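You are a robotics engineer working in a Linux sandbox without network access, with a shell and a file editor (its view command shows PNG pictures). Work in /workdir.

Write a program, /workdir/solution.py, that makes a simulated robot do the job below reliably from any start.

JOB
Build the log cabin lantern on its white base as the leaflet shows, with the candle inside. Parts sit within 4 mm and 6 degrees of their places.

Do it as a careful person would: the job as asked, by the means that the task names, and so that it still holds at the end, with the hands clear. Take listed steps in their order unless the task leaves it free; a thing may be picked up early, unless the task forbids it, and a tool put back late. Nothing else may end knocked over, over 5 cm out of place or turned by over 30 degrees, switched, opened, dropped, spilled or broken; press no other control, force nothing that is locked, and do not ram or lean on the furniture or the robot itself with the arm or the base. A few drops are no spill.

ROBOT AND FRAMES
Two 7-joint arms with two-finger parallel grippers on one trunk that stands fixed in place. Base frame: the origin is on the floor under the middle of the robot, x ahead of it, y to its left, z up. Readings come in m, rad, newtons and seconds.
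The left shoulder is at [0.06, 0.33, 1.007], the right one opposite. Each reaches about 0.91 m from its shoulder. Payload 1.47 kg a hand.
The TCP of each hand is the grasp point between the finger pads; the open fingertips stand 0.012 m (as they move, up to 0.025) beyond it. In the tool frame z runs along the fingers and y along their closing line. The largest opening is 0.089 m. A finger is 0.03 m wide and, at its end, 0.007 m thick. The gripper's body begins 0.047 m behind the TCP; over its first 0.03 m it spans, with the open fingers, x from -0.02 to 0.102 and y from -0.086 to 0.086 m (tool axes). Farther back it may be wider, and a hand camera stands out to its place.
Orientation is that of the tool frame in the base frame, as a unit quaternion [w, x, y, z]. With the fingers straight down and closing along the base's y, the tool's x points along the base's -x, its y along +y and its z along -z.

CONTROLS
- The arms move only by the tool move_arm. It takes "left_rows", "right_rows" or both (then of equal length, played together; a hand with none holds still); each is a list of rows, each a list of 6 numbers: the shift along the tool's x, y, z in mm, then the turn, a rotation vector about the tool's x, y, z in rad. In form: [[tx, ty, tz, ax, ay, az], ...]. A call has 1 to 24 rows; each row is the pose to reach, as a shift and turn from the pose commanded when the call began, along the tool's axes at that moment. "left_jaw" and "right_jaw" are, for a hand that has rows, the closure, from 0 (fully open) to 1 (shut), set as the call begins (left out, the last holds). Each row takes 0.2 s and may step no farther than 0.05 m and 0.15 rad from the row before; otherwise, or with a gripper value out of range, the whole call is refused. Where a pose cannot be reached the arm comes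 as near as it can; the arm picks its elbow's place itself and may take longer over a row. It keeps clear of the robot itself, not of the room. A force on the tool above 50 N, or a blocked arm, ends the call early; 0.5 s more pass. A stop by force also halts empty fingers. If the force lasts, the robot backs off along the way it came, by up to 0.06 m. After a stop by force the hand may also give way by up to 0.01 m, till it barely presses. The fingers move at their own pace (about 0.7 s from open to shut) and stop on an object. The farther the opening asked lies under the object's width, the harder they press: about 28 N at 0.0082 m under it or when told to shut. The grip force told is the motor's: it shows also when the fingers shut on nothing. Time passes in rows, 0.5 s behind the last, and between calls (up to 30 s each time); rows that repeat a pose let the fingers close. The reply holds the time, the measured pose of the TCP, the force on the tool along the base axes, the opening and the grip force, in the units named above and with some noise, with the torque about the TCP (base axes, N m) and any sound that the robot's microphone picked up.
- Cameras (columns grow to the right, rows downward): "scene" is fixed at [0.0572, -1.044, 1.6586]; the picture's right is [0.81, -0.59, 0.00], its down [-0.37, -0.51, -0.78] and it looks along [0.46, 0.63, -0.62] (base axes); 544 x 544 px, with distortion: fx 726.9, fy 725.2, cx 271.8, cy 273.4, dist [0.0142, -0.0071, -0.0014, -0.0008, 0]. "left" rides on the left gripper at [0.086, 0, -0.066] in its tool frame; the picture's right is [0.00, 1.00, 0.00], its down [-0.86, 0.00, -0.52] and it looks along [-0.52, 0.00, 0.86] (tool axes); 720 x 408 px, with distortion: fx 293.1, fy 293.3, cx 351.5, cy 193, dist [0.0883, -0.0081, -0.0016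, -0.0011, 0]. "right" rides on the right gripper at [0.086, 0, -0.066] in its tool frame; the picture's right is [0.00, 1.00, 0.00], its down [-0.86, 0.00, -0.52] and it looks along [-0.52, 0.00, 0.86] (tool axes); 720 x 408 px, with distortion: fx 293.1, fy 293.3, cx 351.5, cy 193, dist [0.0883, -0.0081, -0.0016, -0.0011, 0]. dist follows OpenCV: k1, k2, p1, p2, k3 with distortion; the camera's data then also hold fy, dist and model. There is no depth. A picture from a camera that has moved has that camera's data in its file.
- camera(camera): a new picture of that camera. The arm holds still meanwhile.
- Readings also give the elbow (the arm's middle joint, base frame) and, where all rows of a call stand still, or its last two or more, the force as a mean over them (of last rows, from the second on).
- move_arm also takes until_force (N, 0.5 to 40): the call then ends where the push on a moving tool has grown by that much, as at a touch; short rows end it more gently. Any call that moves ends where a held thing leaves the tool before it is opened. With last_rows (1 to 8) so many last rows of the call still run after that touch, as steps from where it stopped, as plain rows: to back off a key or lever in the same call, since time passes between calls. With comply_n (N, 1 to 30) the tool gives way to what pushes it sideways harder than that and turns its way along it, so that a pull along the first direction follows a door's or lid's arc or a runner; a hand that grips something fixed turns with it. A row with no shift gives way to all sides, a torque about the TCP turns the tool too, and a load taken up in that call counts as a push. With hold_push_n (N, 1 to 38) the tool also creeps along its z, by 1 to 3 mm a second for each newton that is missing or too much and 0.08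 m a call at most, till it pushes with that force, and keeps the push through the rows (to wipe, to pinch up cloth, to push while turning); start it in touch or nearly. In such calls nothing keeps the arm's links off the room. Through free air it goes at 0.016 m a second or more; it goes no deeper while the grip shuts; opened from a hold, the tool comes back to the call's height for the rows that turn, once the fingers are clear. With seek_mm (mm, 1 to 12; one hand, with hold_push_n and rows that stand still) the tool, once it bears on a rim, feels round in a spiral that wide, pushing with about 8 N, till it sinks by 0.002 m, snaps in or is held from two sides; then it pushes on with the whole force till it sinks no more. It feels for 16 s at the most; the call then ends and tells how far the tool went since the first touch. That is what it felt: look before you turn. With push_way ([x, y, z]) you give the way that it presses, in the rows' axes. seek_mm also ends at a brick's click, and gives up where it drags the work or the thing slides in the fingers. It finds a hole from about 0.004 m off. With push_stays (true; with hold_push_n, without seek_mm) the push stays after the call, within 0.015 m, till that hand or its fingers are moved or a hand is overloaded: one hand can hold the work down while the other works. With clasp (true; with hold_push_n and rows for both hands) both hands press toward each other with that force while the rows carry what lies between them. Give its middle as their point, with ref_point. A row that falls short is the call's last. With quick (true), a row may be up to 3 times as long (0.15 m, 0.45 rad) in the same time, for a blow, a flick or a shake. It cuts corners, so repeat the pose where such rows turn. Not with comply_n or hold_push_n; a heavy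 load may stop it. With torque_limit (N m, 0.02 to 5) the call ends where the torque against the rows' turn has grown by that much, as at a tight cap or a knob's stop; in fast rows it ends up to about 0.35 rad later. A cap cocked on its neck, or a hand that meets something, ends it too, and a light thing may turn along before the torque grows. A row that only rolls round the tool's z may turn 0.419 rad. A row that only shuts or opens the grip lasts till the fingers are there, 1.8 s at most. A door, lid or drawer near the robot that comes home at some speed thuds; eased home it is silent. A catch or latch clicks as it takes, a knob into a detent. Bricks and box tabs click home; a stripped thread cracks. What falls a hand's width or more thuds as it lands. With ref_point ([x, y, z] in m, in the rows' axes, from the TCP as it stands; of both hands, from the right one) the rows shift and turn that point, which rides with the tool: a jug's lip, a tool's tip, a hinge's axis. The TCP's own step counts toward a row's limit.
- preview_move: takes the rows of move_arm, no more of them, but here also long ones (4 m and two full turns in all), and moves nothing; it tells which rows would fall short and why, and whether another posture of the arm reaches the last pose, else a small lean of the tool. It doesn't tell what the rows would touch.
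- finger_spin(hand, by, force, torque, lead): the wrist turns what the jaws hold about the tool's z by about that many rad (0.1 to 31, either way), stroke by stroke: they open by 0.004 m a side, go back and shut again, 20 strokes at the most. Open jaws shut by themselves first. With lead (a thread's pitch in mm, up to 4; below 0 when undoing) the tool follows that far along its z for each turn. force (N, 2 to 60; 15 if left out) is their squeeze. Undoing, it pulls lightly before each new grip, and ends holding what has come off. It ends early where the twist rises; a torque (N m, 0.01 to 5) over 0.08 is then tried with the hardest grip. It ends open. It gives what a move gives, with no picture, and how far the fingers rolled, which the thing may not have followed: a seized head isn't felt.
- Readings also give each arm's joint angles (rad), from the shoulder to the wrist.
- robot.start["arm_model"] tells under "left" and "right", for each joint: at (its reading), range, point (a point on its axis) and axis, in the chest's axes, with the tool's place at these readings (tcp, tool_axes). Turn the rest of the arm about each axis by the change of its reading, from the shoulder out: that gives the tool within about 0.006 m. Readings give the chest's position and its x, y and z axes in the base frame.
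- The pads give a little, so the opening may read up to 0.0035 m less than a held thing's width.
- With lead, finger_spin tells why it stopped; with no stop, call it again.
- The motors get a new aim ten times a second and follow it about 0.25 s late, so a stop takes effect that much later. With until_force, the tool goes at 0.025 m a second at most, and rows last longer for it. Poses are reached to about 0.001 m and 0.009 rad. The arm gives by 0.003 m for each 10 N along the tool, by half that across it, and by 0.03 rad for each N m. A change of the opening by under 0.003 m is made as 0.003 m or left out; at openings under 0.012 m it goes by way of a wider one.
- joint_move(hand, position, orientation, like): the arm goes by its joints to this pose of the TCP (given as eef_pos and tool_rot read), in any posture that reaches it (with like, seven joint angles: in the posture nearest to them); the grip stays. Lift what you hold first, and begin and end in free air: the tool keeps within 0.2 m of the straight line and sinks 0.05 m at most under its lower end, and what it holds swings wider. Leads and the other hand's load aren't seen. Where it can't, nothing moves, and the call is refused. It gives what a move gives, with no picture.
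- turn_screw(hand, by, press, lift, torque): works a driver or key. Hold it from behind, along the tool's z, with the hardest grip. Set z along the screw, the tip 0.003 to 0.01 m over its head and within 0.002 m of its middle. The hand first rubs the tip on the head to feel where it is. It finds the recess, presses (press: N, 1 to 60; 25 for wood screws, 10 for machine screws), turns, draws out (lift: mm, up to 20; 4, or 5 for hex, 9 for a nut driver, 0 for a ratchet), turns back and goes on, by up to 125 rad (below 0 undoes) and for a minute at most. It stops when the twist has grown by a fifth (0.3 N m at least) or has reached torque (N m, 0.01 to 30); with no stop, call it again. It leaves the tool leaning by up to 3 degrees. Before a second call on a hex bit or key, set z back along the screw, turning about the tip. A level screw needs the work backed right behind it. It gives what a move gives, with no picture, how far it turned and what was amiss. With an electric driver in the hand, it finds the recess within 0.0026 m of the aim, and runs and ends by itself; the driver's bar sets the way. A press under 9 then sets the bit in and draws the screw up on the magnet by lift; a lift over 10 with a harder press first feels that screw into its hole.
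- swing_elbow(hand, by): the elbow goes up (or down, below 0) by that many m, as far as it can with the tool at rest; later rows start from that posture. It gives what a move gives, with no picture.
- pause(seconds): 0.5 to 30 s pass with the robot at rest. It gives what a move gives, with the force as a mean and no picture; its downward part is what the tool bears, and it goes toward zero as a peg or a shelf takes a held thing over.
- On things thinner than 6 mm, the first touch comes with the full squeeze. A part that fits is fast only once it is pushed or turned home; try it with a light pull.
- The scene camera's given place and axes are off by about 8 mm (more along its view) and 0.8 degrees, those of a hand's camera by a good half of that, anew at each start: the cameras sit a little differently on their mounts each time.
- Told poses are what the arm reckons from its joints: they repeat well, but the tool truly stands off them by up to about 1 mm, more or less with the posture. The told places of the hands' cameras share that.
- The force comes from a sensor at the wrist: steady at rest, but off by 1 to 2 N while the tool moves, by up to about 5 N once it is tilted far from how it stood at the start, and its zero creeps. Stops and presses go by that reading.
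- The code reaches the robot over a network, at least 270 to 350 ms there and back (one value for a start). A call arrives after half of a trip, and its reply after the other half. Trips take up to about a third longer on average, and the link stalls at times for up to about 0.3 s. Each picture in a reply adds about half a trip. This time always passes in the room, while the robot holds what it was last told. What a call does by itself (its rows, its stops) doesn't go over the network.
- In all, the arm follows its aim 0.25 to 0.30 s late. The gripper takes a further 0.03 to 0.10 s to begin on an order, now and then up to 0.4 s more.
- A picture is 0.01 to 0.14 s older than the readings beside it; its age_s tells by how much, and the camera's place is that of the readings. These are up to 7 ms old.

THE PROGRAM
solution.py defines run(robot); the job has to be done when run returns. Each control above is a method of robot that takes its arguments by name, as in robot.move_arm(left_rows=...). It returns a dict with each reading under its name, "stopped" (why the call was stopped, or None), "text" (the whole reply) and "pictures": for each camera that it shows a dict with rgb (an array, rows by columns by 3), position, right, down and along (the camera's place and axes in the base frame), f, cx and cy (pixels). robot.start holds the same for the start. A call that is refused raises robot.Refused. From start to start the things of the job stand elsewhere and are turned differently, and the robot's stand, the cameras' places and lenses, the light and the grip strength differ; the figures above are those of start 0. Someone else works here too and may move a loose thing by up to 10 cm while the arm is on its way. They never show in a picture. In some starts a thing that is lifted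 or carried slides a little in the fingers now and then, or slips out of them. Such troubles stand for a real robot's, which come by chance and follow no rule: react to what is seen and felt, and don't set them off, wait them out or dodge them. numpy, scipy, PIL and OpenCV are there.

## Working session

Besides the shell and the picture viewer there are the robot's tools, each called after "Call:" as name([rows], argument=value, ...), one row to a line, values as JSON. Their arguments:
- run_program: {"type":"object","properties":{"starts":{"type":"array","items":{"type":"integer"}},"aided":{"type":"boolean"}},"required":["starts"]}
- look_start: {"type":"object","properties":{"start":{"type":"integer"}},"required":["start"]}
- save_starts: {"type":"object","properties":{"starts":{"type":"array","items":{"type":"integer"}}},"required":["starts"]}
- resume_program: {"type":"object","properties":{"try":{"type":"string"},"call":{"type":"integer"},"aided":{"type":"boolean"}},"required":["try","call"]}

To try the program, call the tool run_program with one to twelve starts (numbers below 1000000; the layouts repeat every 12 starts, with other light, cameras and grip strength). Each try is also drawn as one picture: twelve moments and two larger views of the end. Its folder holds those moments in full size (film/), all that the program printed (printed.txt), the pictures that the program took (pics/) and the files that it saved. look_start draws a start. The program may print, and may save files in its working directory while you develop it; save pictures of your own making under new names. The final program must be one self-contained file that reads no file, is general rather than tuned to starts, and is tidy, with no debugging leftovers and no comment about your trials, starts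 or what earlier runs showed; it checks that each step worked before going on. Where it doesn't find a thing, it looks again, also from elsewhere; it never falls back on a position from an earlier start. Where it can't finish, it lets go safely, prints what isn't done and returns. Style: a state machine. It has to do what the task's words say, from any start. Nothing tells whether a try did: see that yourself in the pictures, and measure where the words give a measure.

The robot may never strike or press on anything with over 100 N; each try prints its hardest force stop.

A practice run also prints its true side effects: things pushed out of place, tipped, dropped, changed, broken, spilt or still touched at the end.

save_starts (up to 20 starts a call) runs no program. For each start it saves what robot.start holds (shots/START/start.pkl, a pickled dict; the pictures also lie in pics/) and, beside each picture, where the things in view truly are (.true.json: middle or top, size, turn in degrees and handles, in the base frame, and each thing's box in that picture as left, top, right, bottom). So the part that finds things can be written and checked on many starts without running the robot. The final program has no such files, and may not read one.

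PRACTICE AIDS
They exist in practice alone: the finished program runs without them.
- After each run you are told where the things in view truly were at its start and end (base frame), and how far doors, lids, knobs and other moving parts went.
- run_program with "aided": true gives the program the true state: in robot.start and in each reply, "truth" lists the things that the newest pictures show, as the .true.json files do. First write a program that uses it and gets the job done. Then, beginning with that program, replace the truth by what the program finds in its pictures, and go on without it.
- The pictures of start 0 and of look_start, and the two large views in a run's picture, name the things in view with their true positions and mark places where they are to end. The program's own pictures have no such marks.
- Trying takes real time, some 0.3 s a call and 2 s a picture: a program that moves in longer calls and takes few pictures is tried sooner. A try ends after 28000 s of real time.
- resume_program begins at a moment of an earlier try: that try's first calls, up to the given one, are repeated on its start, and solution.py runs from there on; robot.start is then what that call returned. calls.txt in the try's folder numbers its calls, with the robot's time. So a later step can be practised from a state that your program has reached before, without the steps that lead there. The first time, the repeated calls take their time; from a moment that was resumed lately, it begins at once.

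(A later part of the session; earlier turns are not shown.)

Call:
run_program(starts=[12,13,14,15,16,17])

```text
start 12: the program ran to its end; ended at 1165 s after 482 calls; force stops 0; side effects: none; picture: runs/025_start12/film.png
truly, at the start (base frame, m): cabin base middle [0.71, -0.048, 0.755], turned -88.0 degrees; battery candle middle [0.553, 0.07, 0.758], turned -73.0 degrees; long dark log middle [0.65, 0.216, 0.751], turned -95.0 degrees; long dark log middle [0.792, 0.249, 0.751], turned -91.0 degrees; short log middle [0.579, -0.231, 0.751], turned -1.0 degrees; short log middle [0.583, -0.29, 0.751], turned -2.0 degrees; long pale log middle [0.534, 0.221, 0.751], turned -83.0 degrees; long pale log middle [0.702, 0.228, 0.751], turned -89.0 degrees; short log middle [0.594, -0.353, 0.751], turned 10.0 degrees; short log middle [0.584, -0.41, 0.751], turned -1.0 degrees; long pale log middle [0.589, 0.235, 0.751], turned -90.0 degrees; long pale log middle [0.747, 0.216, 0.751], turned -89.0 degrees; gable middle [0.643, 0.364, 0.773], turned 3.0 degrees; gable middle [0.766, -0.523, 0.773], turned 20.0 degrees; ridge beam middle [0.918, -0.34, 0.76], turned -83.0 degrees; roof board middle [0.542, -0.084, 0.751], turned -88.0 degrees
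truly, at the end (base frame, m): cabin base middle [0.779, -0.065, 0.755], turned -88.0 degrees; long dark log middle [0.829, -0.038, 0.767], turned -88.0 degrees; long dark log middle [0.729, -0.041, 0.767], turned -88.0 degrees; short log middle [0.777, 0.03, 0.778], turned 1.0 degrees; short log middle [0.781, -0.11, 0.778], turned 2.0 degrees; long pale log middle [0.829, -0.038, 0.789], turned -88.0 degrees; long pale log middle [0.828, -0.038, 0.81], turned -89.0 degrees; short log middle [0.777, 0.03, 0.8], turned 2.0 degrees; short log middle [0.78, -0.11, 0.8], turned 2.0 degrees; long pale log middle [0.729, -0.041, 0.789], turned -88.0 degrees; long pale log middle [0.728, -0.042, 0.81], turned -89.0 degrees; gable middle [0.78, -0.11, 0.844], turned 2.0 degrees; gable middle [0.777, 0.03, 0.844], turned 2.0 degrees; ridge beam middle [0.918, -0.34, 0.76], turned -83.0 degrees; roof board middle [0.542, -0.084, 0.751], turned -88.0 degrees; roof board middle [0.739, -0.357, 0.751], turned -93.0 degrees
Stopped: no way was found to move a ridge
Not in place: ridge, board, board, tree, tree, chimney

start 13: the program ran to its end; ended at 1392 s after 611 calls; force stops 0; side effects: cab fir1 on the floor; picture: runs/025_start13/film.png
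truly, at the start (base frame, m): cabin base middle [0.712, -0.046, 0.755], turned -88.0 degrees; battery candle middle [0.528, 0.075, 0.758], turned -75.0 degrees; long dark log middle [0.637, 0.249, 0.751], turned -86.0 degrees; long dark log middle [0.81, 0.249, 0.751], turned -88.0 degrees; short log middle [0.592, -0.239, 0.751], turned -6.0 degrees; short log middle [0.579, -0.299, 0.751], turned 5.0 degrees; long pale log middle [0.539, 0.228, 0.751], turned -97.0 degrees; long pale log middle [0.697, 0.219, 0.751], turned -86.0 degrees; short log middle [0.589, -0.354, 0.751], turned 1.0 degrees; short log middle [0.595, -0.401, 0.751], turned -4.0 degrees; long pale log middle [0.589, 0.235, 0.751], turned -90.0 degrees; long pale log middle [0.75, 0.236, 0.751], turned -94.0 degrees; gable middle [0.642, 0.386, 0.773], turned 0.0 degrees; gable middle [0.803, -0.509, 0.773], turned -20.0 degrees; ridge beam middle [0.886, -0.344, 0.76], turned -106.0 degrees; roof board middle [0.548, -0.078, 0.751], turned -93.0 degrees
truly, at the end (base frame, m): cabin base middle [0.712, -0.046, 0.755], turned -88.0 degrees; long dark log middle [0.761, -0.02, 0.767], turned -88.0 degrees; long dark log middle [0.661, -0.024, 0.767], turned -88.0 degrees; short log middle [0.709, 0.048, 0.778], turned 2.0 degrees; short log middle [0.715, -0.092, 0.778], turned 2.0 degrees; long pale log middle [0.762, -0.02, 0.81], turned -88.0 degrees; long pale log middle [0.662, -0.024, 0.789], turned -88.0 degrees; short log middle [0.709, 0.047, 0.8], turned 2.0 degrees; short log middle [0.715, -0.092, 0.8], turned 2.0 degrees; long pale log middle [0.662, -0.023, 0.81], turned -88.0 degrees; long pale log middle [0.762, -0.021, 0.789], turned -88.0 degrees; gable middle [0.715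, -0.092, 0.844], turned 2.0 degrees; gable middle [0.71, 0.048, 0.844], turned 2.0 degrees; ridge beam middle [0.712, -0.021, 0.881], turned -88.0 degrees; roof board middle [0.761, -0.02, 0.857], turned -88.0 degrees; roof board middle [0.664, -0.024, 0.857], turned -88.0 degrees
Stopped: not found: tree
Not in place: tree

start 14: the program ran to its end; ended at 1258 s after 549 calls; force stops 0; side effects: none; picture: runs/025_start14/film.png
truly, at the start (base frame, m): cabin base middle [0.726, -0.054, 0.755], turned -89.0 degrees; battery candle middle [0.583, 0.059, 0.758], turned -90.0 degrees; long dark log middle [0.639, 0.21, 0.751], turned -96.0 degrees; long dark log middle [0.807, 0.208, 0.751], turned -89.0 degrees; short log middle [0.582, -0.236, 0.751], turned 4.0 degrees; short log middle [0.58, -0.308, 0.751], turned -1.0 degrees; long pale log middle [0.522, 0.245, 0.751], turned -83.0 degrees; long pale log middle [0.709, 0.222, 0.751], turned -91.0 degrees; short log middle [0.6, -0.35, 0.751], turned 0.0 degrees; short log middle [0.593, -0.419, 0.751], turned 1.0 degrees; long pale log middle [0.586, 0.249, 0.751], turned -88.0 degrees; long pale log middle [0.755, 0.249, 0.751], turned -90.0 degrees; gable middle [0.629, 0.396, 0.773], turned -17.0 degrees; gable middle [0.746, -0.498, 0.773], turned -1.0 degrees; ridge beam middle [0.845, -0.36, 0.76], turned -112.0 degrees; roof board middle [0.553, -0.085, 0.751], turned -90.0 degrees
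truly, at the end (base frame, m): cabin base middle [0.726, -0.054, 0.755], turned -89.0 degrees; battery candle middle [0.725, -0.03, 0.774], turned -90.0 degrees; long dark log middle [0.775, -0.029, 0.767], turned -89.0 degrees; long dark log middle [0.675, -0.031, 0.767], turned -89.0 degrees; short log middle [0.724, 0.041, 0.778], turned 1.0 degrees; long pale log middle [0.775, -0.029, 0.81], turned -89.0 degrees; long pale log middle [0.675, -0.03, 0.789], turned -89.0 degrees; short log middle [0.727, -0.099, 0.778], turned 1.0 degrees; short log middle [0.727, -0.099, 0.8], turned 1.0 degrees; long pale log middle [0.775, -0.028, 0.789], turned -89.0 degrees; long pale log middle [0.676, -0.03, 0.81], turned -89.0 degrees; gable middle [0.725, 0.041, 0.844], turned 1.0 degrees; gable middle [0.727, -0.099, 0.844], turned 1.0 degrees; ridge beam middle [0.726, -0.028, 0.881], turned -89.0 degrees; roof board middle [0.774, -0.028, 0.857], turned -89.0 degrees; roof board middle [0.678, -0.029, 0.857], turned -89.0 degrees
The lantern is built.

start 15: the program ran to its end; ended at 979 s after 424 calls; force stops 0; side effects: none; picture: runs/025_start15/film.png
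truly, at the start (base frame, m): cabin base middle [0.712, -0.029, 0.755], turned -92.0 degrees; battery candle middle [0.564, 0.051, 0.758], turned -84.0 degrees; long dark log middle [0.643, 0.235, 0.751], turned -90.0 degrees; long dark log middle [0.807, 0.247, 0.751], turned -95.0 degrees; short log middle [0.6, -0.24, 0.751], turned 0.0 degrees; short log middle [0.591, -0.295, 0.751], turned -11.0 degrees; long pale log middle [0.547, 0.216, 0.751], turned -92.0 degrees; long pale log middle [0.7, 0.232, 0.751], turned -83.0 degrees; short log middle [0.582, -0.359, 0.751], turned -5.0 degrees; short log middle [0.597, -0.413, 0.751], turned -4.0 degrees; long pale log middle [0.589, 0.235, 0.751], turned -90.0 degrees; long pale log middle [0.751, 0.235, 0.751], turned -90.0 degrees; gable middle [0.585, 0.39, 0.773], turned 16.0 degrees; gable middle [0.858, -0.496, 0.773], turned -16.0 degrees; ridge beam middle [0.881, -0.338, 0.76], turned -81.0 degrees; roof board middle [0.556, -0.101, 0.751], turned -92.0 degrees
truly, at the end (base frame, m): cabin base middle [0.712, -0.029, 0.755], turned -92.0 degrees; battery candle middle [0.713, -0.005, 0.774], turned -85.0 degrees; long dark log middle [0.764, -0.006, 0.767], turned -92.0 degrees; long dark log middle [0.664, -0.002, 0.767], turned -92.0 degrees; short log middle [0.717, 0.066, 0.778], turned -2.0 degrees; short log middle [0.711, -0.075, 0.778], turned -2.0 degrees; long pale log middle [0.764, -0.006, 0.789], turned -92.0 degrees; long pale log middle [0.665, -0.003, 0.81], turned 89.0 degrees; short log middle [0.717, 0.066, 0.8], turned -1.0 degrees; short log middle [0.713, -0.074, 0.8], turned -1.0 degrees; long pale log middle [0.765, -0.005, 0.81], turned -91.0 degrees; long pale log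 middle [0.665, -0.003, 0.789], turned -92.0 degrees; gable middle [0.715, 0.067, 0.844], turned -1.0 degrees; gable middle [0.714, -0.074, 0.844], turned -1.0 degrees; ridge beam middle [0.927, -0.331, 0.749], turned -76.0 degrees; roof board middle [0.556, -0.101, 0.751], turned -92.0 degrees
Stopped: no way was found to move a ridge
Not in place: ridge, board, board, tree, tree, chimney

start 16: the program ran to its end; ended at 966 s after 420 calls; force stops 0; side effects: none; picture: runs/025_start16/film.png
truly, at the start (base frame, m): cabin base middle [0.717, -0.036, 0.755], turned -91.0 degrees; battery candle middle [0.53, 0.078, 0.758], turned -102.0 degrees; long dark log middle [0.653, 0.235, 0.751], turned -87.0 degrees; long dark log middle [0.822, 0.265, 0.751], turned -82.0 degrees; short log middle [0.601, -0.228, 0.751], turned 9.0 degrees; short log middle [0.575, -0.28, 0.751], turned 1.0 degrees; long pale log middle [0.546, 0.215, 0.751], turned -92.0 degrees; long pale log middle [0.706, 0.234, 0.751], turned -90.0 degrees; short log middle [0.6, -0.338, 0.751], turned 12.0 degrees; short log middle [0.596, -0.405, 0.751], turned -3.0 degrees; long pale log middle [0.597, 0.237, 0.751], turned -95.0 degrees; long pale log middle [0.751, 0.235, 0.751], turned -90.0 degrees; gable middle [0.606, 0.37, 0.773], turned -4.0 degrees; gable middle [0.843, -0.51, 0.773], turned -11.0 degrees; ridge beam middle [0.916, -0.255, 0.76], turned -109.0 degrees; roof board middle [0.551, -0.084, 0.751], turned -90.0 degrees
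truly, at the end (base frame, m): cabin base middle [0.804, -0.057, 0.755], turned -93.0 degrees; battery candle middle [0.805, -0.032, 0.774], turned -90.0 degrees; long dark log middle [0.856, -0.034, 0.767], turned -93.0 degrees; long dark log middle [0.756, -0.03, 0.767], turned -93.0 degrees; short log middle [0.81, 0.038, 0.778], turned -2.0 degrees; short log middle [0.811, 0.038, 0.8], turned -3.0 degrees; long pale log middle [0.857, -0.034, 0.81], turned -93.0 degrees; long pale log middle [0.857, -0.034, 0.789], turned -93.0 degrees; short log middle [0.803, -0.102, 0.8], turned -3.0 degrees; short log middle [0.803, -0.101, 0.778], turned -2.0 degrees; long pale log middle [0.757, -0.029, 0.789], turned -93.0 degrees; long pale log middle [0.757, -0.03, 0.81], turned -93.0 degrees; gable middle [0.802, -0.102, 0.844], turned -2.0 degrees; gable middle [0.812, 0.037, 0.844], turned -3.0 degrees; ridge beam middle [0.916, -0.255, 0.76], turned -109.0 degrees; roof board middle [0.551, -0.084, 0.751], turned -90.0 degrees
Stopped: no way was found to move a ridge
Not in place: ridge, board, board, tree, tree, chimney

start 17: the program ran to its end; ended at 1533 s after 671 calls; force stops 0; side effects: none; picture: runs/025_start17/film.png
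truly, at the start (base frame, m): cabin base middle [0.716, -0.031, 0.755], turned -87.0 degrees; battery candle middle [0.586, 0.087, 0.758], turned -88.0 degrees; long dark log middle [0.646, 0.253, 0.751], turned -85.0 degrees; long dark log middle [0.816, 0.274, 0.751], turned -92.0 degrees; short log middle [0.6, -0.24, 0.751], turned 0.0 degrees; short log middle [0.575, -0.302, 0.751], turned 2.0 degrees; long pale log middle [0.532, 0.245, 0.751], turned -101.0 degrees; long pale log middle [0.697, 0.235, 0.751], turned -90.0 degrees; short log middle [0.606, -0.36, 0.751], turned -4.0 degrees; short log middle [0.606, -0.407, 0.751], turned -3.0 degrees; long pale log middle [0.593, 0.24, 0.751], turned -87.0 degrees; long pale log middle [0.745, 0.239, 0.751], turned -90.0 degrees; gable middle [0.603, 0.399, 0.773], turned -14.0 degrees; gable middle [0.763, -0.511, 0.773], turned -18.0 degrees; ridge beam middle [0.918, -0.303, 0.76], turned -56.0 degrees; roof board middle [0.559, -0.103, 0.751], turned -84.0 degrees
truly, at the end (base frame, m): cabin base middle [0.717, -0.031, 0.755], turned -87.0 degrees; long dark log middle [0.666, -0.008, 0.767], turned -87.0 degrees; short log middle [0.712, 0.065, 0.778], turned 3.0 degrees; short log middle [0.719, -0.075, 0.778], turned 3.0 degrees; long pale log middle [0.765, -0.002, 0.81], turned -87.0 degrees; short log middle [0.711, 0.066, 0.8], turned 2.0 degrees; short log middle [0.719, -0.074, 0.8], turned 2.0 degrees; long pale log middle [0.665, -0.006, 0.81], turned -87.0 degrees; long pale log middle [0.665, -0.007, 0.789], turned -87.0 degrees; gable middle [0.719, -0.075, 0.844], turned 3.0 degrees; gable middle [0.712, 0.065, 0.844], turned 3.0 degrees; ridge beam middle [0.715, -0.005, 0.881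], turned -87.0 degrees; roof board middle [0.763, -0.002, 0.857], turned -87.0 degrees; roof board middle [0.667, -0.007, 0.857], turned -87.0 degrees; chimney middle [0.715, -0.005, 0.905], turned -97.0 degrees; fir tree middle [0.77, -0.144, 0.797], turned -73.0 degrees
The lantern is built.
```

```bash
cd /workdir; ls; ls runs | tail -12; wc -l src/*.py; cat mk.sh
```

```text
dev
mk.sh
pics
runs
shots
solution.py
src
start0
w
024_start10
024_start11
024_start6
024_start7
024_start8
024_start9
025_start12
025_start13
025_start14
025_start15
025_start16
025_start17
   220 src/a_geometry.py
   137 src/b_parts.py
   168 src/c_holds.py
   123 src/d_chain.py
   245 src/e_picture.py
   355 src/f_search.py
    86 src/g_arm.py
   347 src/h_plan.py
   663 src/i_job.py
  2344 total
#!/bin/bash
cd /workdir; if [ "$1" = final ]; then cat src/*.py > solution.py; else cat src/*.py dev/hooks.py $1 > solution.py; fi; python3 -c "import ast;ast.parse(open('solution.py').read())"
```

```bash
cd /workdir; cat src/i_job.py
```

```text
# --------------------------------------------------------------------------------------
# The job: a state machine. Each state does its step, checks it and gives the next state
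# --------------------------------------------------------------------------------------

HOVER = 17  # how high over its seat a part is lined up
FLAT = spread((1.5, 1.5, 0.15), (0.1, 0.1, 1.5))
FREE = spread(1.0, (3, 1, 1))
SEATED = spread((0.5, 0.5, 0.2), (0.4, 0.15, 0.3))
SLIDE = spread((3, 0.2, 3), (0.7, 5, 0.5))


class Stuck(Exception):
    """The job cannot go on."""


def sits(part, place, slack=1.0):
    """Whether a part is at a place, whichever way round it lies."""
    twin = nearest_twin(part.kind, place, part.pose)
    points = part.shape.middle + 0.75 * (part.shape.corners - part.shape.middle)
    off = apply(part.pose, points) - apply(twin, points)
    highest = 2.9 if part.kind in ("board", *ROUND) else 2.2
    return np.linalg.norm(off, axis=1).max() < 3.2 * slack and np.abs(off[:, 2]).max() < highest * slack


def lies_flat(part):
    return part.pose[2, 2] > 0.9995 and part.pose[2, 3] < TABLE + 1


def footprint(thing, x, y):
    return apply(thing.pose, box(x, y, [0]))[[0, 2, 3, 1], :2]


class Job:
    def __init__(self, robot):
        self.robot = robot
        self.arms = [Arm(robot, "left"), Arm(robot, "right")]
        self.steps = leaflet_steps()
        self.seats = [seat for step in self.steps for seat in step]
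        self.base, self.mat, self.leaflet = None, None, None
        self.loose, self.lost = [], []
        self.seat, self.plan, self.held, self.watchers, self.final = None, None, None, [], False
        self.tries, self.failed, self.inspected = Counter(), [], []

    def run(self):
        state = self.survey
        try:
            while state:
                state = state()
        except (Stuck, self.robot.Refused) as trouble:
            print("Stopped:", trouble)
            self.let_go()
        missing = [seat.kind for seat in self.seats if seat.part is None]
        print("Not in place: " + ", ".join(missing) if missing else "The lantern is built.")

    # What is known ---------------------------------------------------------------------

    @property
    def seated(self):
        return [seat.part for seat in self.seats if seat.part]

    @property
    def things(self):
        return [thing for thing in (self.base, self.leaflet, *self.seated, *self.loose) if thing]

    def besides(self, part):
        return [thing for thing in self.things if thing is not part]

    def other(self, arm):
        return self.arms[arm is self.arms[0]]

    def place_of(self, seat):
        """The seat's pose, shifted and turned as the parts that bear it are."""
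        place, points, shifts = self.base.pose @ seat.local, [], []
        for under in (under for under in seat.on if under.part):
            meant = nearest_twin(under.kind, self.base.pose @ under.local, under.part.pose)
            points.append(apply(inverse(place), under.part.middle) * EX)
            moved = apply(under.part.pose @ inverse(meant), apply(place, points[-1]))
            shifts.append(apply(inverse(place), moved) - points[-1])
        if not points:
            return place
        share = 0.5 if seat.kind.endswith("log") else 1.0
        yaw = (shifts[0][1] - shifts[-1][1]) / (points[0][0] - points[-1][0]) if len(points) > 1 else 0
        return place @ from_twist(share * np.r_[np.mean(shifts, axis=0)[:2], 0, 0, 0, yaw])

    def on_mat(self, points):
        result = within(points, self.mat)
        if self.leaflet:
            result &= ~within(points, footprint(self.leaflet, (12, 400), (-215, 215)))
        return result

    def bears(self, seat):
        return any(other.part and seat in other.on for other in self.seats)

    def seat_part(self, seat, part):
        self.loose.remove(part)
        seat.part = part
        part.ride(self.base)
        part.anchor()

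    def unseat(self, part):
        part.ride(None)
        for seat in self.seats:
            if seat.part is part:
                seat.part = None
                self.loose.append(part)
        self.inspected = [other for other in self.inspected if other is not part]

    def lose(self, part):
        self.unseat(part)
        self.loose.remove(part)
        self.lost.append(part)
        self.held = None if self.held is part else self.held

    # Moving and looking ------------------------------------------------------------------

    def travel(self, arm, joints):
        """Takes the arm to a posture by a free way. Gives whether it got there."""
        load = self.held if self.held and self.held.carrier is arm.grip else None
        room, ends = Room(self.besides(load) + [self.other(arm).body()]), (arm.joints, joints)
        wide, narrow = Router(room, arm, load, 18), Router(room, arm, load, 10)
        for stop in wide.route(*ends) or narrow.route(*ends) or narrow.roundabout(*ends) or []:
            if arm.swing(stop):
                return False
        distance, angle = apart(arm.tool.pose, arm.chain.place(joints)[0])
        return distance < 12 and angle < 8

    def park(self, arm):
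        if apart(arm.tool.pose, arm.park)[0] > 20:
            for _ in range(3):
                if self.travel(arm, arm.chain.posture(arm.park, arm.joints, 0.1)[0]):
                    return
                arm.go(shifted(arm.tool.pose, (-10, 0, 40)), 4, until_force=10)
            raise Stuck(f"the {arm.name} arm cannot get out of the way")

    def look_from(self, arm, views):
        """Pictures from those of the views (eye, target, yaw) that the arm can get to."""
        self.park(self.other(arm))
        pictures = []
        for view in views:
            joints = arm.chain.posture(arm.view(*view), arm.joints, 0.1)[0]
            if joints is not None and self.travel(arm, joints):
                if arm.opening < WIDEST - 10 and Room(self.things).gap(arm.tool.pose, hand_solids(WIDEST)) > 15:
                    arm.set_opening(WIDEST)
                pictures.append(arm.look(self.other(arm)))
                pictures[-1].read_colours(self.things)
        return pictures

    def look_all_over(self, arm, shift=0):
        side, y = arm.side, 35 * (arm.side - 1) + shift
        return self.look_from(arm, [((520, 300 * side + y, 1060), (570, 300 * side + y, TABLE), 0),
                                    ((700, 430 * side + y, 1020), (720, 300 * side + y, TABLE), -70 * side),
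                                    ((660, 390 * side + y, 1060), (750, 380 * side + y, TABLE), 0),
                                    ((640, 130 * side + y, 1020), (730, 80 * side + y, TABLE), -20 * side)])

    def look_round(self, point):
        """Pictures of a point from above and from the sides."""
        point, pictures = np.r_[point[:2], min(point[2], TABLE + 60)], []
        x, y = np.clip(point[0] - 70, 480, 690), point[1]
        for arm in sorted(self.arms, key=lambda arm: np.linalg.norm(arm.tool.pose[:3, 3] - point)):
            if y * arm.side > -220:
                pictures += self.look_from(arm, [((x, y + 40 * arm.side, 1070), point, 0),
                                                 ((x + 40, y + 170 * arm.side, 1030), point, -65 * arm.side),
                                                 ((x - 130, y + 90 * arm.side, 1000), point, -22 * arm.side)])
        return pictures

    def look_at_cabin(self, arm):
        """Pictures of the cabin from the front and from the arm's side."""
        middle = apply(self.base.pose @ CABIN, 70 * EZ)
        return self.look_from(arm, [(middle + (-215, 10 * arm.side, 130), middle, 0),
                                    (middle + (-120, 190 * arm.side, 140), middle, -58 * arm.side)])

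    def sharpen(self, pictures, reaches=(5, 3, 2, 1.5), doubtful=()):
        """Fits the hands' poses and all known things to the pictures."""
        free = {picture.tool: spread(1.0, 0.12) for picture in pictures}
        free[self.base] = spread((1, 1, 0.1), (0.03, 0.03, 0.3))
        free.update({part: FREE if part in doubtful else SEATED for part in self.seated})
        for part in self.loose:
            free[part] = FLAT if lies_flat(part) else FREE
        if self.held:
            arm = next(arm for arm in self.arms if arm.grip is self.held.carrier)
            free.update({self.held: spread(0.2, (1, 0.1, 0.1)), arm.grip: SLIDE, arm.tool: spread(1.0, 0.12)})
        fit(pictures, self.besides(self.leaflet), free, reaches, self.things)

    def check_base(self, pictures):
        """Where the base has been shifted, follows it with all that is built on it."""
        base, built, was = self.base, [self.base, *self.seated], self.base.pose
        judge = Search(pictures, self.besides(base))
        support = judge.support(base)
        if support.edges > 0.45 or support.seen < 0.12:
            return
        places = np.array([was @ pose((x, y, 0)) @ turn(EZ, yaw) for x, y, yaw in
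                           box(range(-100, 101, 20), range(-100, 101, 20), range(-24, 25, 8))])
        search = Search(pictures, [thing for thing in self.things if thing not in built])
        scores = 3 * search.colour_score(base.shape, places, 500)[0]
        scores += sum(search.colour_score(part.shape, places @ part.local, 60)[0] for part in self.seated) / len(built)
        results = [(max(support.edges + 0.25, 0.6), was)]
        for place in [was, *places[np.argsort(-scores)[:6]]]:
            base.put(place)
            fit(pictures, built, {base: spread((12, 12, 0.1), (0.02, 0.02, 6))}, (20, 14, 9, 6, 4, 3, 2), search.known)
            results.append((judge.support(base).edges, base.pose))
        base.put(max(results, key=lambda result: result[0])[1])

    def check_neighbours(self, pictures):
        """Counts as lost the loose parts that should show in the pictures and do not."""
        things = self.things
        middles = np.array([thing.middle for thing in things])
        odds, areas = sum(picture.agreement(things) * (np.linalg.norm(middles - picture.pose[:3, 3], axis=1) < 550)
                          for picture in pictures)
        for thing, total, area in zip(things, odds, areas):
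            if thing in self.loose and thing is not self.held and area > 120 and total < -0.1 * area:
                if Search(pictures, self.besides(thing)).support(thing).absent:
                    self.lose(thing)

    def check_cabin(self, pictures):
        """From the top down, takes back as loose or lost what does not sit right."""
        for seat in reversed(self.seats):
            if seat.part and not self.bears(seat):
                part, known = seat.part, seat.part in self.inspected
                support = self.trace(pictures, part, spread(2, 2), gain=0.25 if known else 0.1)
                if support.absent and not (known and (support.colour > -0.1 or support.edges > 0.4)):
                    self.lose(part)
                elif not sits(part, self.place_of(seat), 1.15 if known else 1):
                    self.unseat(part)
        for part in self.seated:
            part.anchor()

    def take_in(self, pictures, reaches=(5, 3, 2, 1.5), doubtful=()):
        if not pictures:
            raise Stuck("the camera cannot be brought to where it has to look")
        self.sharpen(pictures, reaches, doubtful)
        was = self.base.pose
        self.check_base(pictures)
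        if apart(was, self.base.pose)[0] > 0.5:
            self.sharpen(pictures, reaches, doubtful)

    def trace(self, pictures, part, sizes, pivot=None, gain=0.04):
        """Gives a part's support. Where that is poor, the part is first sought near by: some times
        these sizes of twist about the pivot away."""
        search = Search(pictures, self.besides(part))
        support, place = search.support(part), part.pose
        for scale in (1, 2.5, 5):
            if support.edges > 0.6 or support.seen < 0.15:
                break
            trial = Thing(part.kind, place)
            search.align(trial, scale * sizes, pivot)
            fit(pictures, [trial], {trial: spread(0.5, 0.7)}, (3, 2, 1.5), search.known)
            if search.support(trial).worth > support.worth + gain + 0.02 * scale:
                part.put(trial.pose)
                part.nominal = None
                self.sharpen(pictures, (3, 2, 1.5))
                support = search.support(part)
        return support

    def observe(self, arms, part):
        """Takes a picture with each of the arms, fits everything to them, and gives the support of one part."""
        sizes, pivot = spread((3, 3, 0), (0, 0, 2)) if lies_flat(part) else spread(1.6, 1.8), None
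        if part is self.held:
            sizes, pivot = spread((3, 0.1, 3), (1, 4, 0.3)), inverse(part.local)
        pictures = [arm.look(self.other(arm)) for arm in arms]
        for picture in pictures:
            picture.read_colours(self.things)
        self.take_in(pictures)
        support = self.trace(pictures, part, sizes, pivot, 0.02)
        self.check_neighbours(pictures)
        return support

    def observe_held(self):
        """Sees whether the part has slid in the fingers.

        Its own hand's camera judges its distance poorly, so from that alone a slight change is not believed.
        """
        arm, part = self.plan.arm, self.held
        grip, local = arm.grip.local, part.local
        support = self.observe(self.watchers, part)
        change = to_twist(arm.grip.local @ part.local @ inverse(grip @ local) @ grip)[:3] - grip[:3, 3]
        sight = unit(grip[:3, 3] - CAMERA[:3, 3])
        across, angle = np.linalg.norm(np.cross(change, sight)), apart(arm.grip.local @ part.local, grip @ local)[1]
        if self.watchers == [arm] and across < 1.2 and abs(change @ sight) < 2.5 and angle < 2:
            arm.grip.local, part.local = grip, local
        return support

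    def post_watchers(self, place):
        """A hand does not see a board that it holds by the faces, nor the ridge's notches.
        For those, the other hand comes to watch the place."""
        plan, helper, target, views = self.plan, self.other(self.plan.arm), place[:3, 3], []
        if plan.part.kind == "board" and abs(plan.hold[2, 1]) > 0.9:
            views = [((-back, aside, 230), 0, yaw) for back, aside, yaw in box((90, 130), (110, 160), (40, 70, 0))]
        elif plan.part.kind == "ridge" and self.held and self.final:
            views = [((-210, aside, up), 25, aside / 4) for up in (95, 130) for aside in (20, 80, 140)]
        self.watchers = [plan.arm]
        for (x, y, z), below, yaw in views:
            view = helper.view(target + (x, y * helper.side, z), target - below * EZ, -yaw * helper.side)
            joints, strain = helper.chain.posture(view, helper.joints, 0.1)
            if strain < 4 and self.travel(helper, joints):
                self.watchers = [plan.arm, helper] if below else [helper]
                break

    # States -----------------------------------------------------------------------------

    def survey(self):
< truncated lines 303-361 >
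...were."""
        def near(points):
            spans = [np.linalg.norm((points - part.middle)[..., :2], axis=-1) for part in self.lost]
            return self.on_mat(points) & (np.min(spans, axis=0) < 140)

        for lying, allowed, hints in (("upright", self.on_mat, ()), ("piled", near, self.lost),
                                      ("fallen", self.on_mat, ()), ("piled", near, ()),
                                      ("piled", self.on_mat, ()), ("piled", near, self.lost)):
            if self.lost:
                self.gather(pictures, lying, allowed, hints)

    def choose(self):
        """Picks the next seat in the leaflet's order, a part for it and a way to get it there."""
        if self.lost:
            return self.search
        step = next((step for step in self.steps if not all(seat.part for seat in step)), [])
        empty = [seat for seat in step if not seat.part]
        if any(seat.part and seat.part not in self.inspected for seat in self.seats if seat not in step):
            return self.inspect
        if not empty:
            return self.finish
        self.seat = max(empty, key=lambda seat: round(self.place_of(seat)[0, 3] / 30))
        self.tries[self.seat] += 1
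        if self.tries[self.seat] > 16:
            raise Stuck(f"the {self.seat.kind} does not get to its seat")
        for seat, part in itertools.product([self.seat] if self.seat.kind == "board" else empty, self.loose):
            if part.kind == seat.kind and sits(part, self.place_of(seat)):
                self.seat_part(seat, part)
                return self.choose
        strays = self.strays()
        parts = strays[-1:] or [part for part in self.loose if part.kind == self.seat.kind]
        self.plan, self.final = None, False
        if parts[0].kind == self.seat.kind and len(strays) < 2:
            self.plan_seating(parts, empty)
        self.plan = self.plan or self.plan_clearing(parts, strays)
        if self.plan is None:
            raise Stuck(f"no way was found to move a {parts[0].kind}")
        return self.approach

    def strays(self):
        """The loose parts that lie on the base, the cabin or one another, the highest last."""
        outline = footprint(self.base, (-145, 145), (-85, 85))
        found = [part for part in self.loose
                 if within(apply(part.pose, part.shape.cloud), outline, 5).any() or not at_rest(part, [])]
        return sorted(found, key=lambda part: part.middle[2])

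    def planner(self, part, shun=None):
        return Planner(self.arms, part, self.besides(part), self.mat, self.failed, shun)

    def plan_seating(self, parts, empty):
        """Plans to take one of the parts to the seat: at once, or else by way of another place."""
        place, planners = self.place_of(self.seat), [self.planner(part) for part in parts]
        spare = [self.place_of(seat) for seat in empty if seat is not self.seat and seat.kind == "board"]
        direct = cheapest(planner.direct(planner.part.pose, place) for planner in planners)
        self.final = direct is not None
        self.plan = direct or cheapest(planner.staged(place, spare) for planner in planners)

    def plan_clearing(self, parts, strays):
        """A transfer that makes one of the parts easier to take, or else takes away what is in their way."""
        movable = self.loose + [seat.part for seat in self.seats if strays and seat.part and not self.bears(seat)]
        gaps = {other: min(Room([other]).gap(part.pose, part.shape.solids, 110, False) for part in parts)
                for other in movable if other not in parts and not self.tries[other]}
        awkward = [part for part in parts if (part in strays or not lies_flat(part)) and self.tries[part] < 3]
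        for part in awkward + sorted((other for other in gaps if gaps[other] < 100), key=gaps.get):
            planner = self.planner(part, None if part in parts else parts[0].middle)
            plan = planner.aside() or planner.handed() or planner.nearer()
            if plan:
                self.tries[part] += 1
                self.unseat(part)
                return plan
        return None

    def reach(self, plan):
        """Brings the hand near the part, opened a little wider than that. Gives whether it got there."""
        arm, opening = plan.arm, min(plan.width + PLAY, WIDEST)
        if arm.opening > opening + 3:
            arm.set_opening(opening)
        if not self.travel(arm, plan.pick.empty_joints):
            self.failed.append(plan)
            return False
        if arm.opening < opening - 3:
            arm.set_opening(opening)
        return True

    def close_on(self, plan):
        """Takes the part. Gives whether, by the opening, that is between the fingers; if not, backs off."""
        arm, part, tool = plan.arm, plan.part, plan.part.pose @ plan.hold
        above = tool @ inverse(plan.pick.tool) @ plan.pick.empty
        stopped = arm.follow([above] + line_of(above, tool, 3.5), plan.width + PLAY, until_force=8)
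        if not stopped and apart(arm.tool.pose, tool)[0] > 2:
            arm.go(tool, 1.5, until_force=8)
        if apart(arm.tool.pose, tool)[0] < 3:
            arm.set_opening(0)
            if abs(arm.opening + 0.4 - plan.width) < 2.5:
                miss = to_twist(inverse(arm.tool.pose) @ tool) * [1, 0, 1, 0, 1, 0]
                arm.grip.local = pose((0, 0, fingertip(plan.width) - 8))
                part.put(arm.tool.pose @ from_twist(miss) @ inverse(plan.hold))
                part.ride(arm.grip)
                self.held = part
                return True
            arm.set_opening(plan.width + PLAY)
        arm.go(above, 10)
        self.failed.append(plan)
        return False

    def approach(self):
        """Brings the hand near the part, and sees whether that still lies where it was."""
        plan, arm, part = self.plan, self.plan.arm, self.plan.part
        self.park(self.other(arm))
        if not self.reach(plan):
            self.park(arm)
            return self.choose
        planned = plan.pick.tool @ inverse(plan.hold)
        self.post_watchers(planned)
        support = self.observe(self.watchers, part)
        distance, angle = apart(planned, part.pose)
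        moved = distance > 4 or angle > 5
        if part in self.loose and (support.absent or (moved and support.edges < 0.45)):
            self.lose(part)
        return self.choose if self.lost or moved else self.grasp

    def grasp(self):
        self.park(self.other(self.plan.arm))
        if self.close_on(self.plan):
            return self.carry
        self.lose(self.plan.part)
        return self.search

    def holding(self):
        return self.plan.arm.opening > 2.5

    def carry(self):
        plan, arm = self.plan, self.plan.arm
        arm.go(shifted(arm.tool.pose, plan.pick.loaded[:3, 3] - plan.pick.tool[:3, 3]), 8)
        arrived = self.holding() and self.travel(arm, plan.drop.loaded_joints)
        if not self.holding():
            return self.dropped
        if not arrived:
            return self.put_back
        self.post_watchers(plan.goal)
        return self.hand_over if plan.drop.aloft else self.line_up

    def hand_over(self):
        """The other hand takes the part out of the first one, by a hold with which it can be set upright."""
        first, part, giver, taker = self.plan, self.held, self.plan.arm, self.other(self.plan.arm)
        self.observe_held()
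        for _ in range(4):
            second = first.planner.taken_over(taker, part.pose, giver.body()) if self.holding() else None
            if second and self.reach(second):
                planned = part.pose
                seen = not self.observe([taker], part).absent
                if seen and max(apart(planned, part.pose)) < 5 and self.close_on(second):
                    giver.set_opening(first.width + PLAY)
                    giver.go(giver.tool.pose @ inverse(first.drop.tool) @ first.drop.empty, 8)
                    self.plan = second
                    self.park(giver)
                    return self.carry
            giver.set_opening(0)
        return self.put_back if self.holding() else self.dropped

    def dropped(self):
        self.lose(self.held)
        return self.search

    def goal(self):
        """The tool's pose at which the held part, as it lies in the fingers, is at its goal."""
        place = self.place_of(self.seat) if self.final else self.plan.goal
        in_hand = inverse(self.plan.arm.tool.pose) @ self.held.pose
        return nearest_twin(self.held.kind, place, self.held.pose) @ inverse(in_hand)

    def line_up(self):
        """Sees how the part lies in the fingers, and brings it right over its goal.
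        One that has slid too far is put back."""
        arm = self.plan.arm
        for _ in range(5):
            if abs(arm.opening - self.plan.width) > 5 or self.observe_held().absent:
                break
            over = shifted(self.goal(), HOVER * EZ)
            distance, angle = apart(arm.tool.pose, over)
            if np.linalg.norm((over - arm.tool.pose)[:2, 3]) > 35 or angle > 30:
                break
            if distance < 1.8 and angle < 0.8:
                return self.lower
            above = shifted(over, max(arm.tool.pose[2, 3] - over[2, 3], 0) * EZ)
            arm.follow(line_of(arm.tool.pose, above, 8) + line_of(above, over, 4), until_force=8)
            if not self.holding():
                return self.dropped
        return self.put_back

    def descend(self, tool):
        """Lowers the held part toward the tool's pose till it bears. Gives how far above it that is."""
        arm = self.plan.arm
        top = shifted(tool, max(arm.tool.pose[2, 3] - tool[2, 3], 0) * EZ)
        arm.follow([top] + line_of(top, shifted(tool, (-3.5 if self.final else -8) * EZ), 1.5), until_force=5)
        return arm.tool.pose[2, 3] - tool[2, 3]

    def rub(self, tool, way, size):
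        """Slides the held part to and fro under a light push, so that it drops in where it had caught."""
        arm = self.plan.arm
        pressed = shifted(tool, (arm.tool.pose[2, 3] - tool[2, 3] - 1.3) * EZ)
        arm.follow([shifted(pressed, size * np.sin(angle) * way) for angle in np.linspace(0, 2 * np.pi, 13)])
        return self.descend(tool)

    def lower(self):
        """Lowers the part till it bears, and works it in where it has caught on a rim."""
        arm, part, tool = self.plan.arm, self.held, self.goal()
        height = self.descend(tool)
        along, across = part.pose[:3, :2].T
        for way, size in ((across, 1.8), (along, 2.0), (across, 2.8), (along, 2.8)):
            if self.holding() and self.final and (height > 3.5 or (height > 1.6 and size <= 2)):
                height = self.rub(tool, way, size)
        caught = height > 3.5
        if self.final and part.kind == "ridge" and not caught and not self.seen_seated():
            self.rub(tool, along, 2.6)
            caught = not self.seen_seated()
        if not self.holding():
            return self.dropped
        if caught:
            arm.go(shifted(tool, LIFT * EZ), 6)
            self.tries[self.seat] += 1
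            return self.line_up if self.tries[self.seat] % 4 else self.put_back
        return self.centre if self.final and part.kind not in ("board", *ROUND) else self.release

    def seen_seated(self):
        """Whether the held part shows in its seat; one that turns in the fingers can seem so by its height alone."""
        self.observe_held()
        return sits(self.held, self.place_of(self.seat), 0.85)

    def centre(self):
        """The joints of the cabin have play: draws the seated part, and the stack with it, to the middle of that."""
        arm, part = self.plan.arm, self.held
        off = (apply(self.base.pose @ self.seat.local, part.shape.middle) - part.middle) * [1, 1, 0]
        if np.linalg.norm(off) > 1.1:
            arm.go(shifted(arm.tool.pose, off), 0.7, until_force=8)
        return self.release

    def put_back(self):
        """Sets the held part down: where it came from, or on the mat if it came from the other hand."""
        plan, arm = self.plan, self.plan.arm
        self.failed.append(plan)
        self.inspected = [part for part in self.inspected if all(part is not seat.part for seat in self.seat.on)]
        self.park(self.other(arm))
        if not plan.pick.aloft:
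            plan.goal, plan.drop, self.final = plan.pick.tool @ inverse(plan.hold), plan.pick, False
        if not self.travel(arm, plan.drop.loaded_joints):
            if not self.holding():
                return self.dropped
            raise Stuck(f"the {self.held.kind} cannot be set down")
        self.post_watchers(plan.goal)
        self.observe_held()
        arm.go(shifted(self.goal(), -3 * EZ), 2, until_force=5)
        return self.release

    def release(self):
        """Lets go, backs off, and sees whether the part lies as it should."""
        plan, arm, part = self.plan, self.plan.arm, self.held
        place = nearest_twin(part.kind, self.place_of(self.seat) if self.final else plan.goal, part.pose)
        aside = apply(inverse(place), part.middle) - part.shape.middle
        arm.set_opening(plan.width + PLAY)
        self.held = None
        part.ride(None)
        part.put(place @ pose(aside * [1, 1, 0]))
        arm.go(shifted(arm.tool.pose, plan.drop.empty[:3, 3] - plan.drop.tool[:3, 3]), 8)
        if self.final:
            self.seat_part(self.seat, part)
        support = self.observe(self.watchers, part)
        part.nominal = part.local if self.final else None
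        if part not in self.lost and (plan in self.failed or support.absent or not sits(part, place, 1.5)):
            self.lose(part)
        for other in list(self.loose):
            if other is not part and not at_rest(other, self.besides(other)):
                self.lose(other)
        return self.choose

    def inspect(self):
        """Looks at the cabin from two sides, and sees whether its parts sit right."""
        pictures = self.look_at_cabin(self.plan.arm) or self.look_round(self.base.middle)
        self.take_in(pictures, (7, 5, 4, 3, 2, 1.5), [part for part in self.seated if part not in self.inspected])
        self.check_cabin(pictures)
        self.inspected = self.seated
        return self.choose

    def finish(self):
        for arm in self.arms:
            self.park(arm)

    def let_go(self):
        """Sets down what is held, and takes the hands away."""
        try:
            if self.held:
                arm = self.plan.arm
                arm.go(shifted(arm.tool.pose, (TABLE - self.held.middle[2]) * EZ), 3, until_force=5)
                arm.set_opening(self.plan.width + PLAY)
                self.held.ride(None)
                self.held = None
                arm.go(shifted(arm.tool.pose, LIFT * EZ), 8)
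            self.finish()
        except (Stuck, self.robot.Refused) as trouble:
            print("The hands could not be parked:", trouble)


def run(robot):
    Job(robot).run()
```

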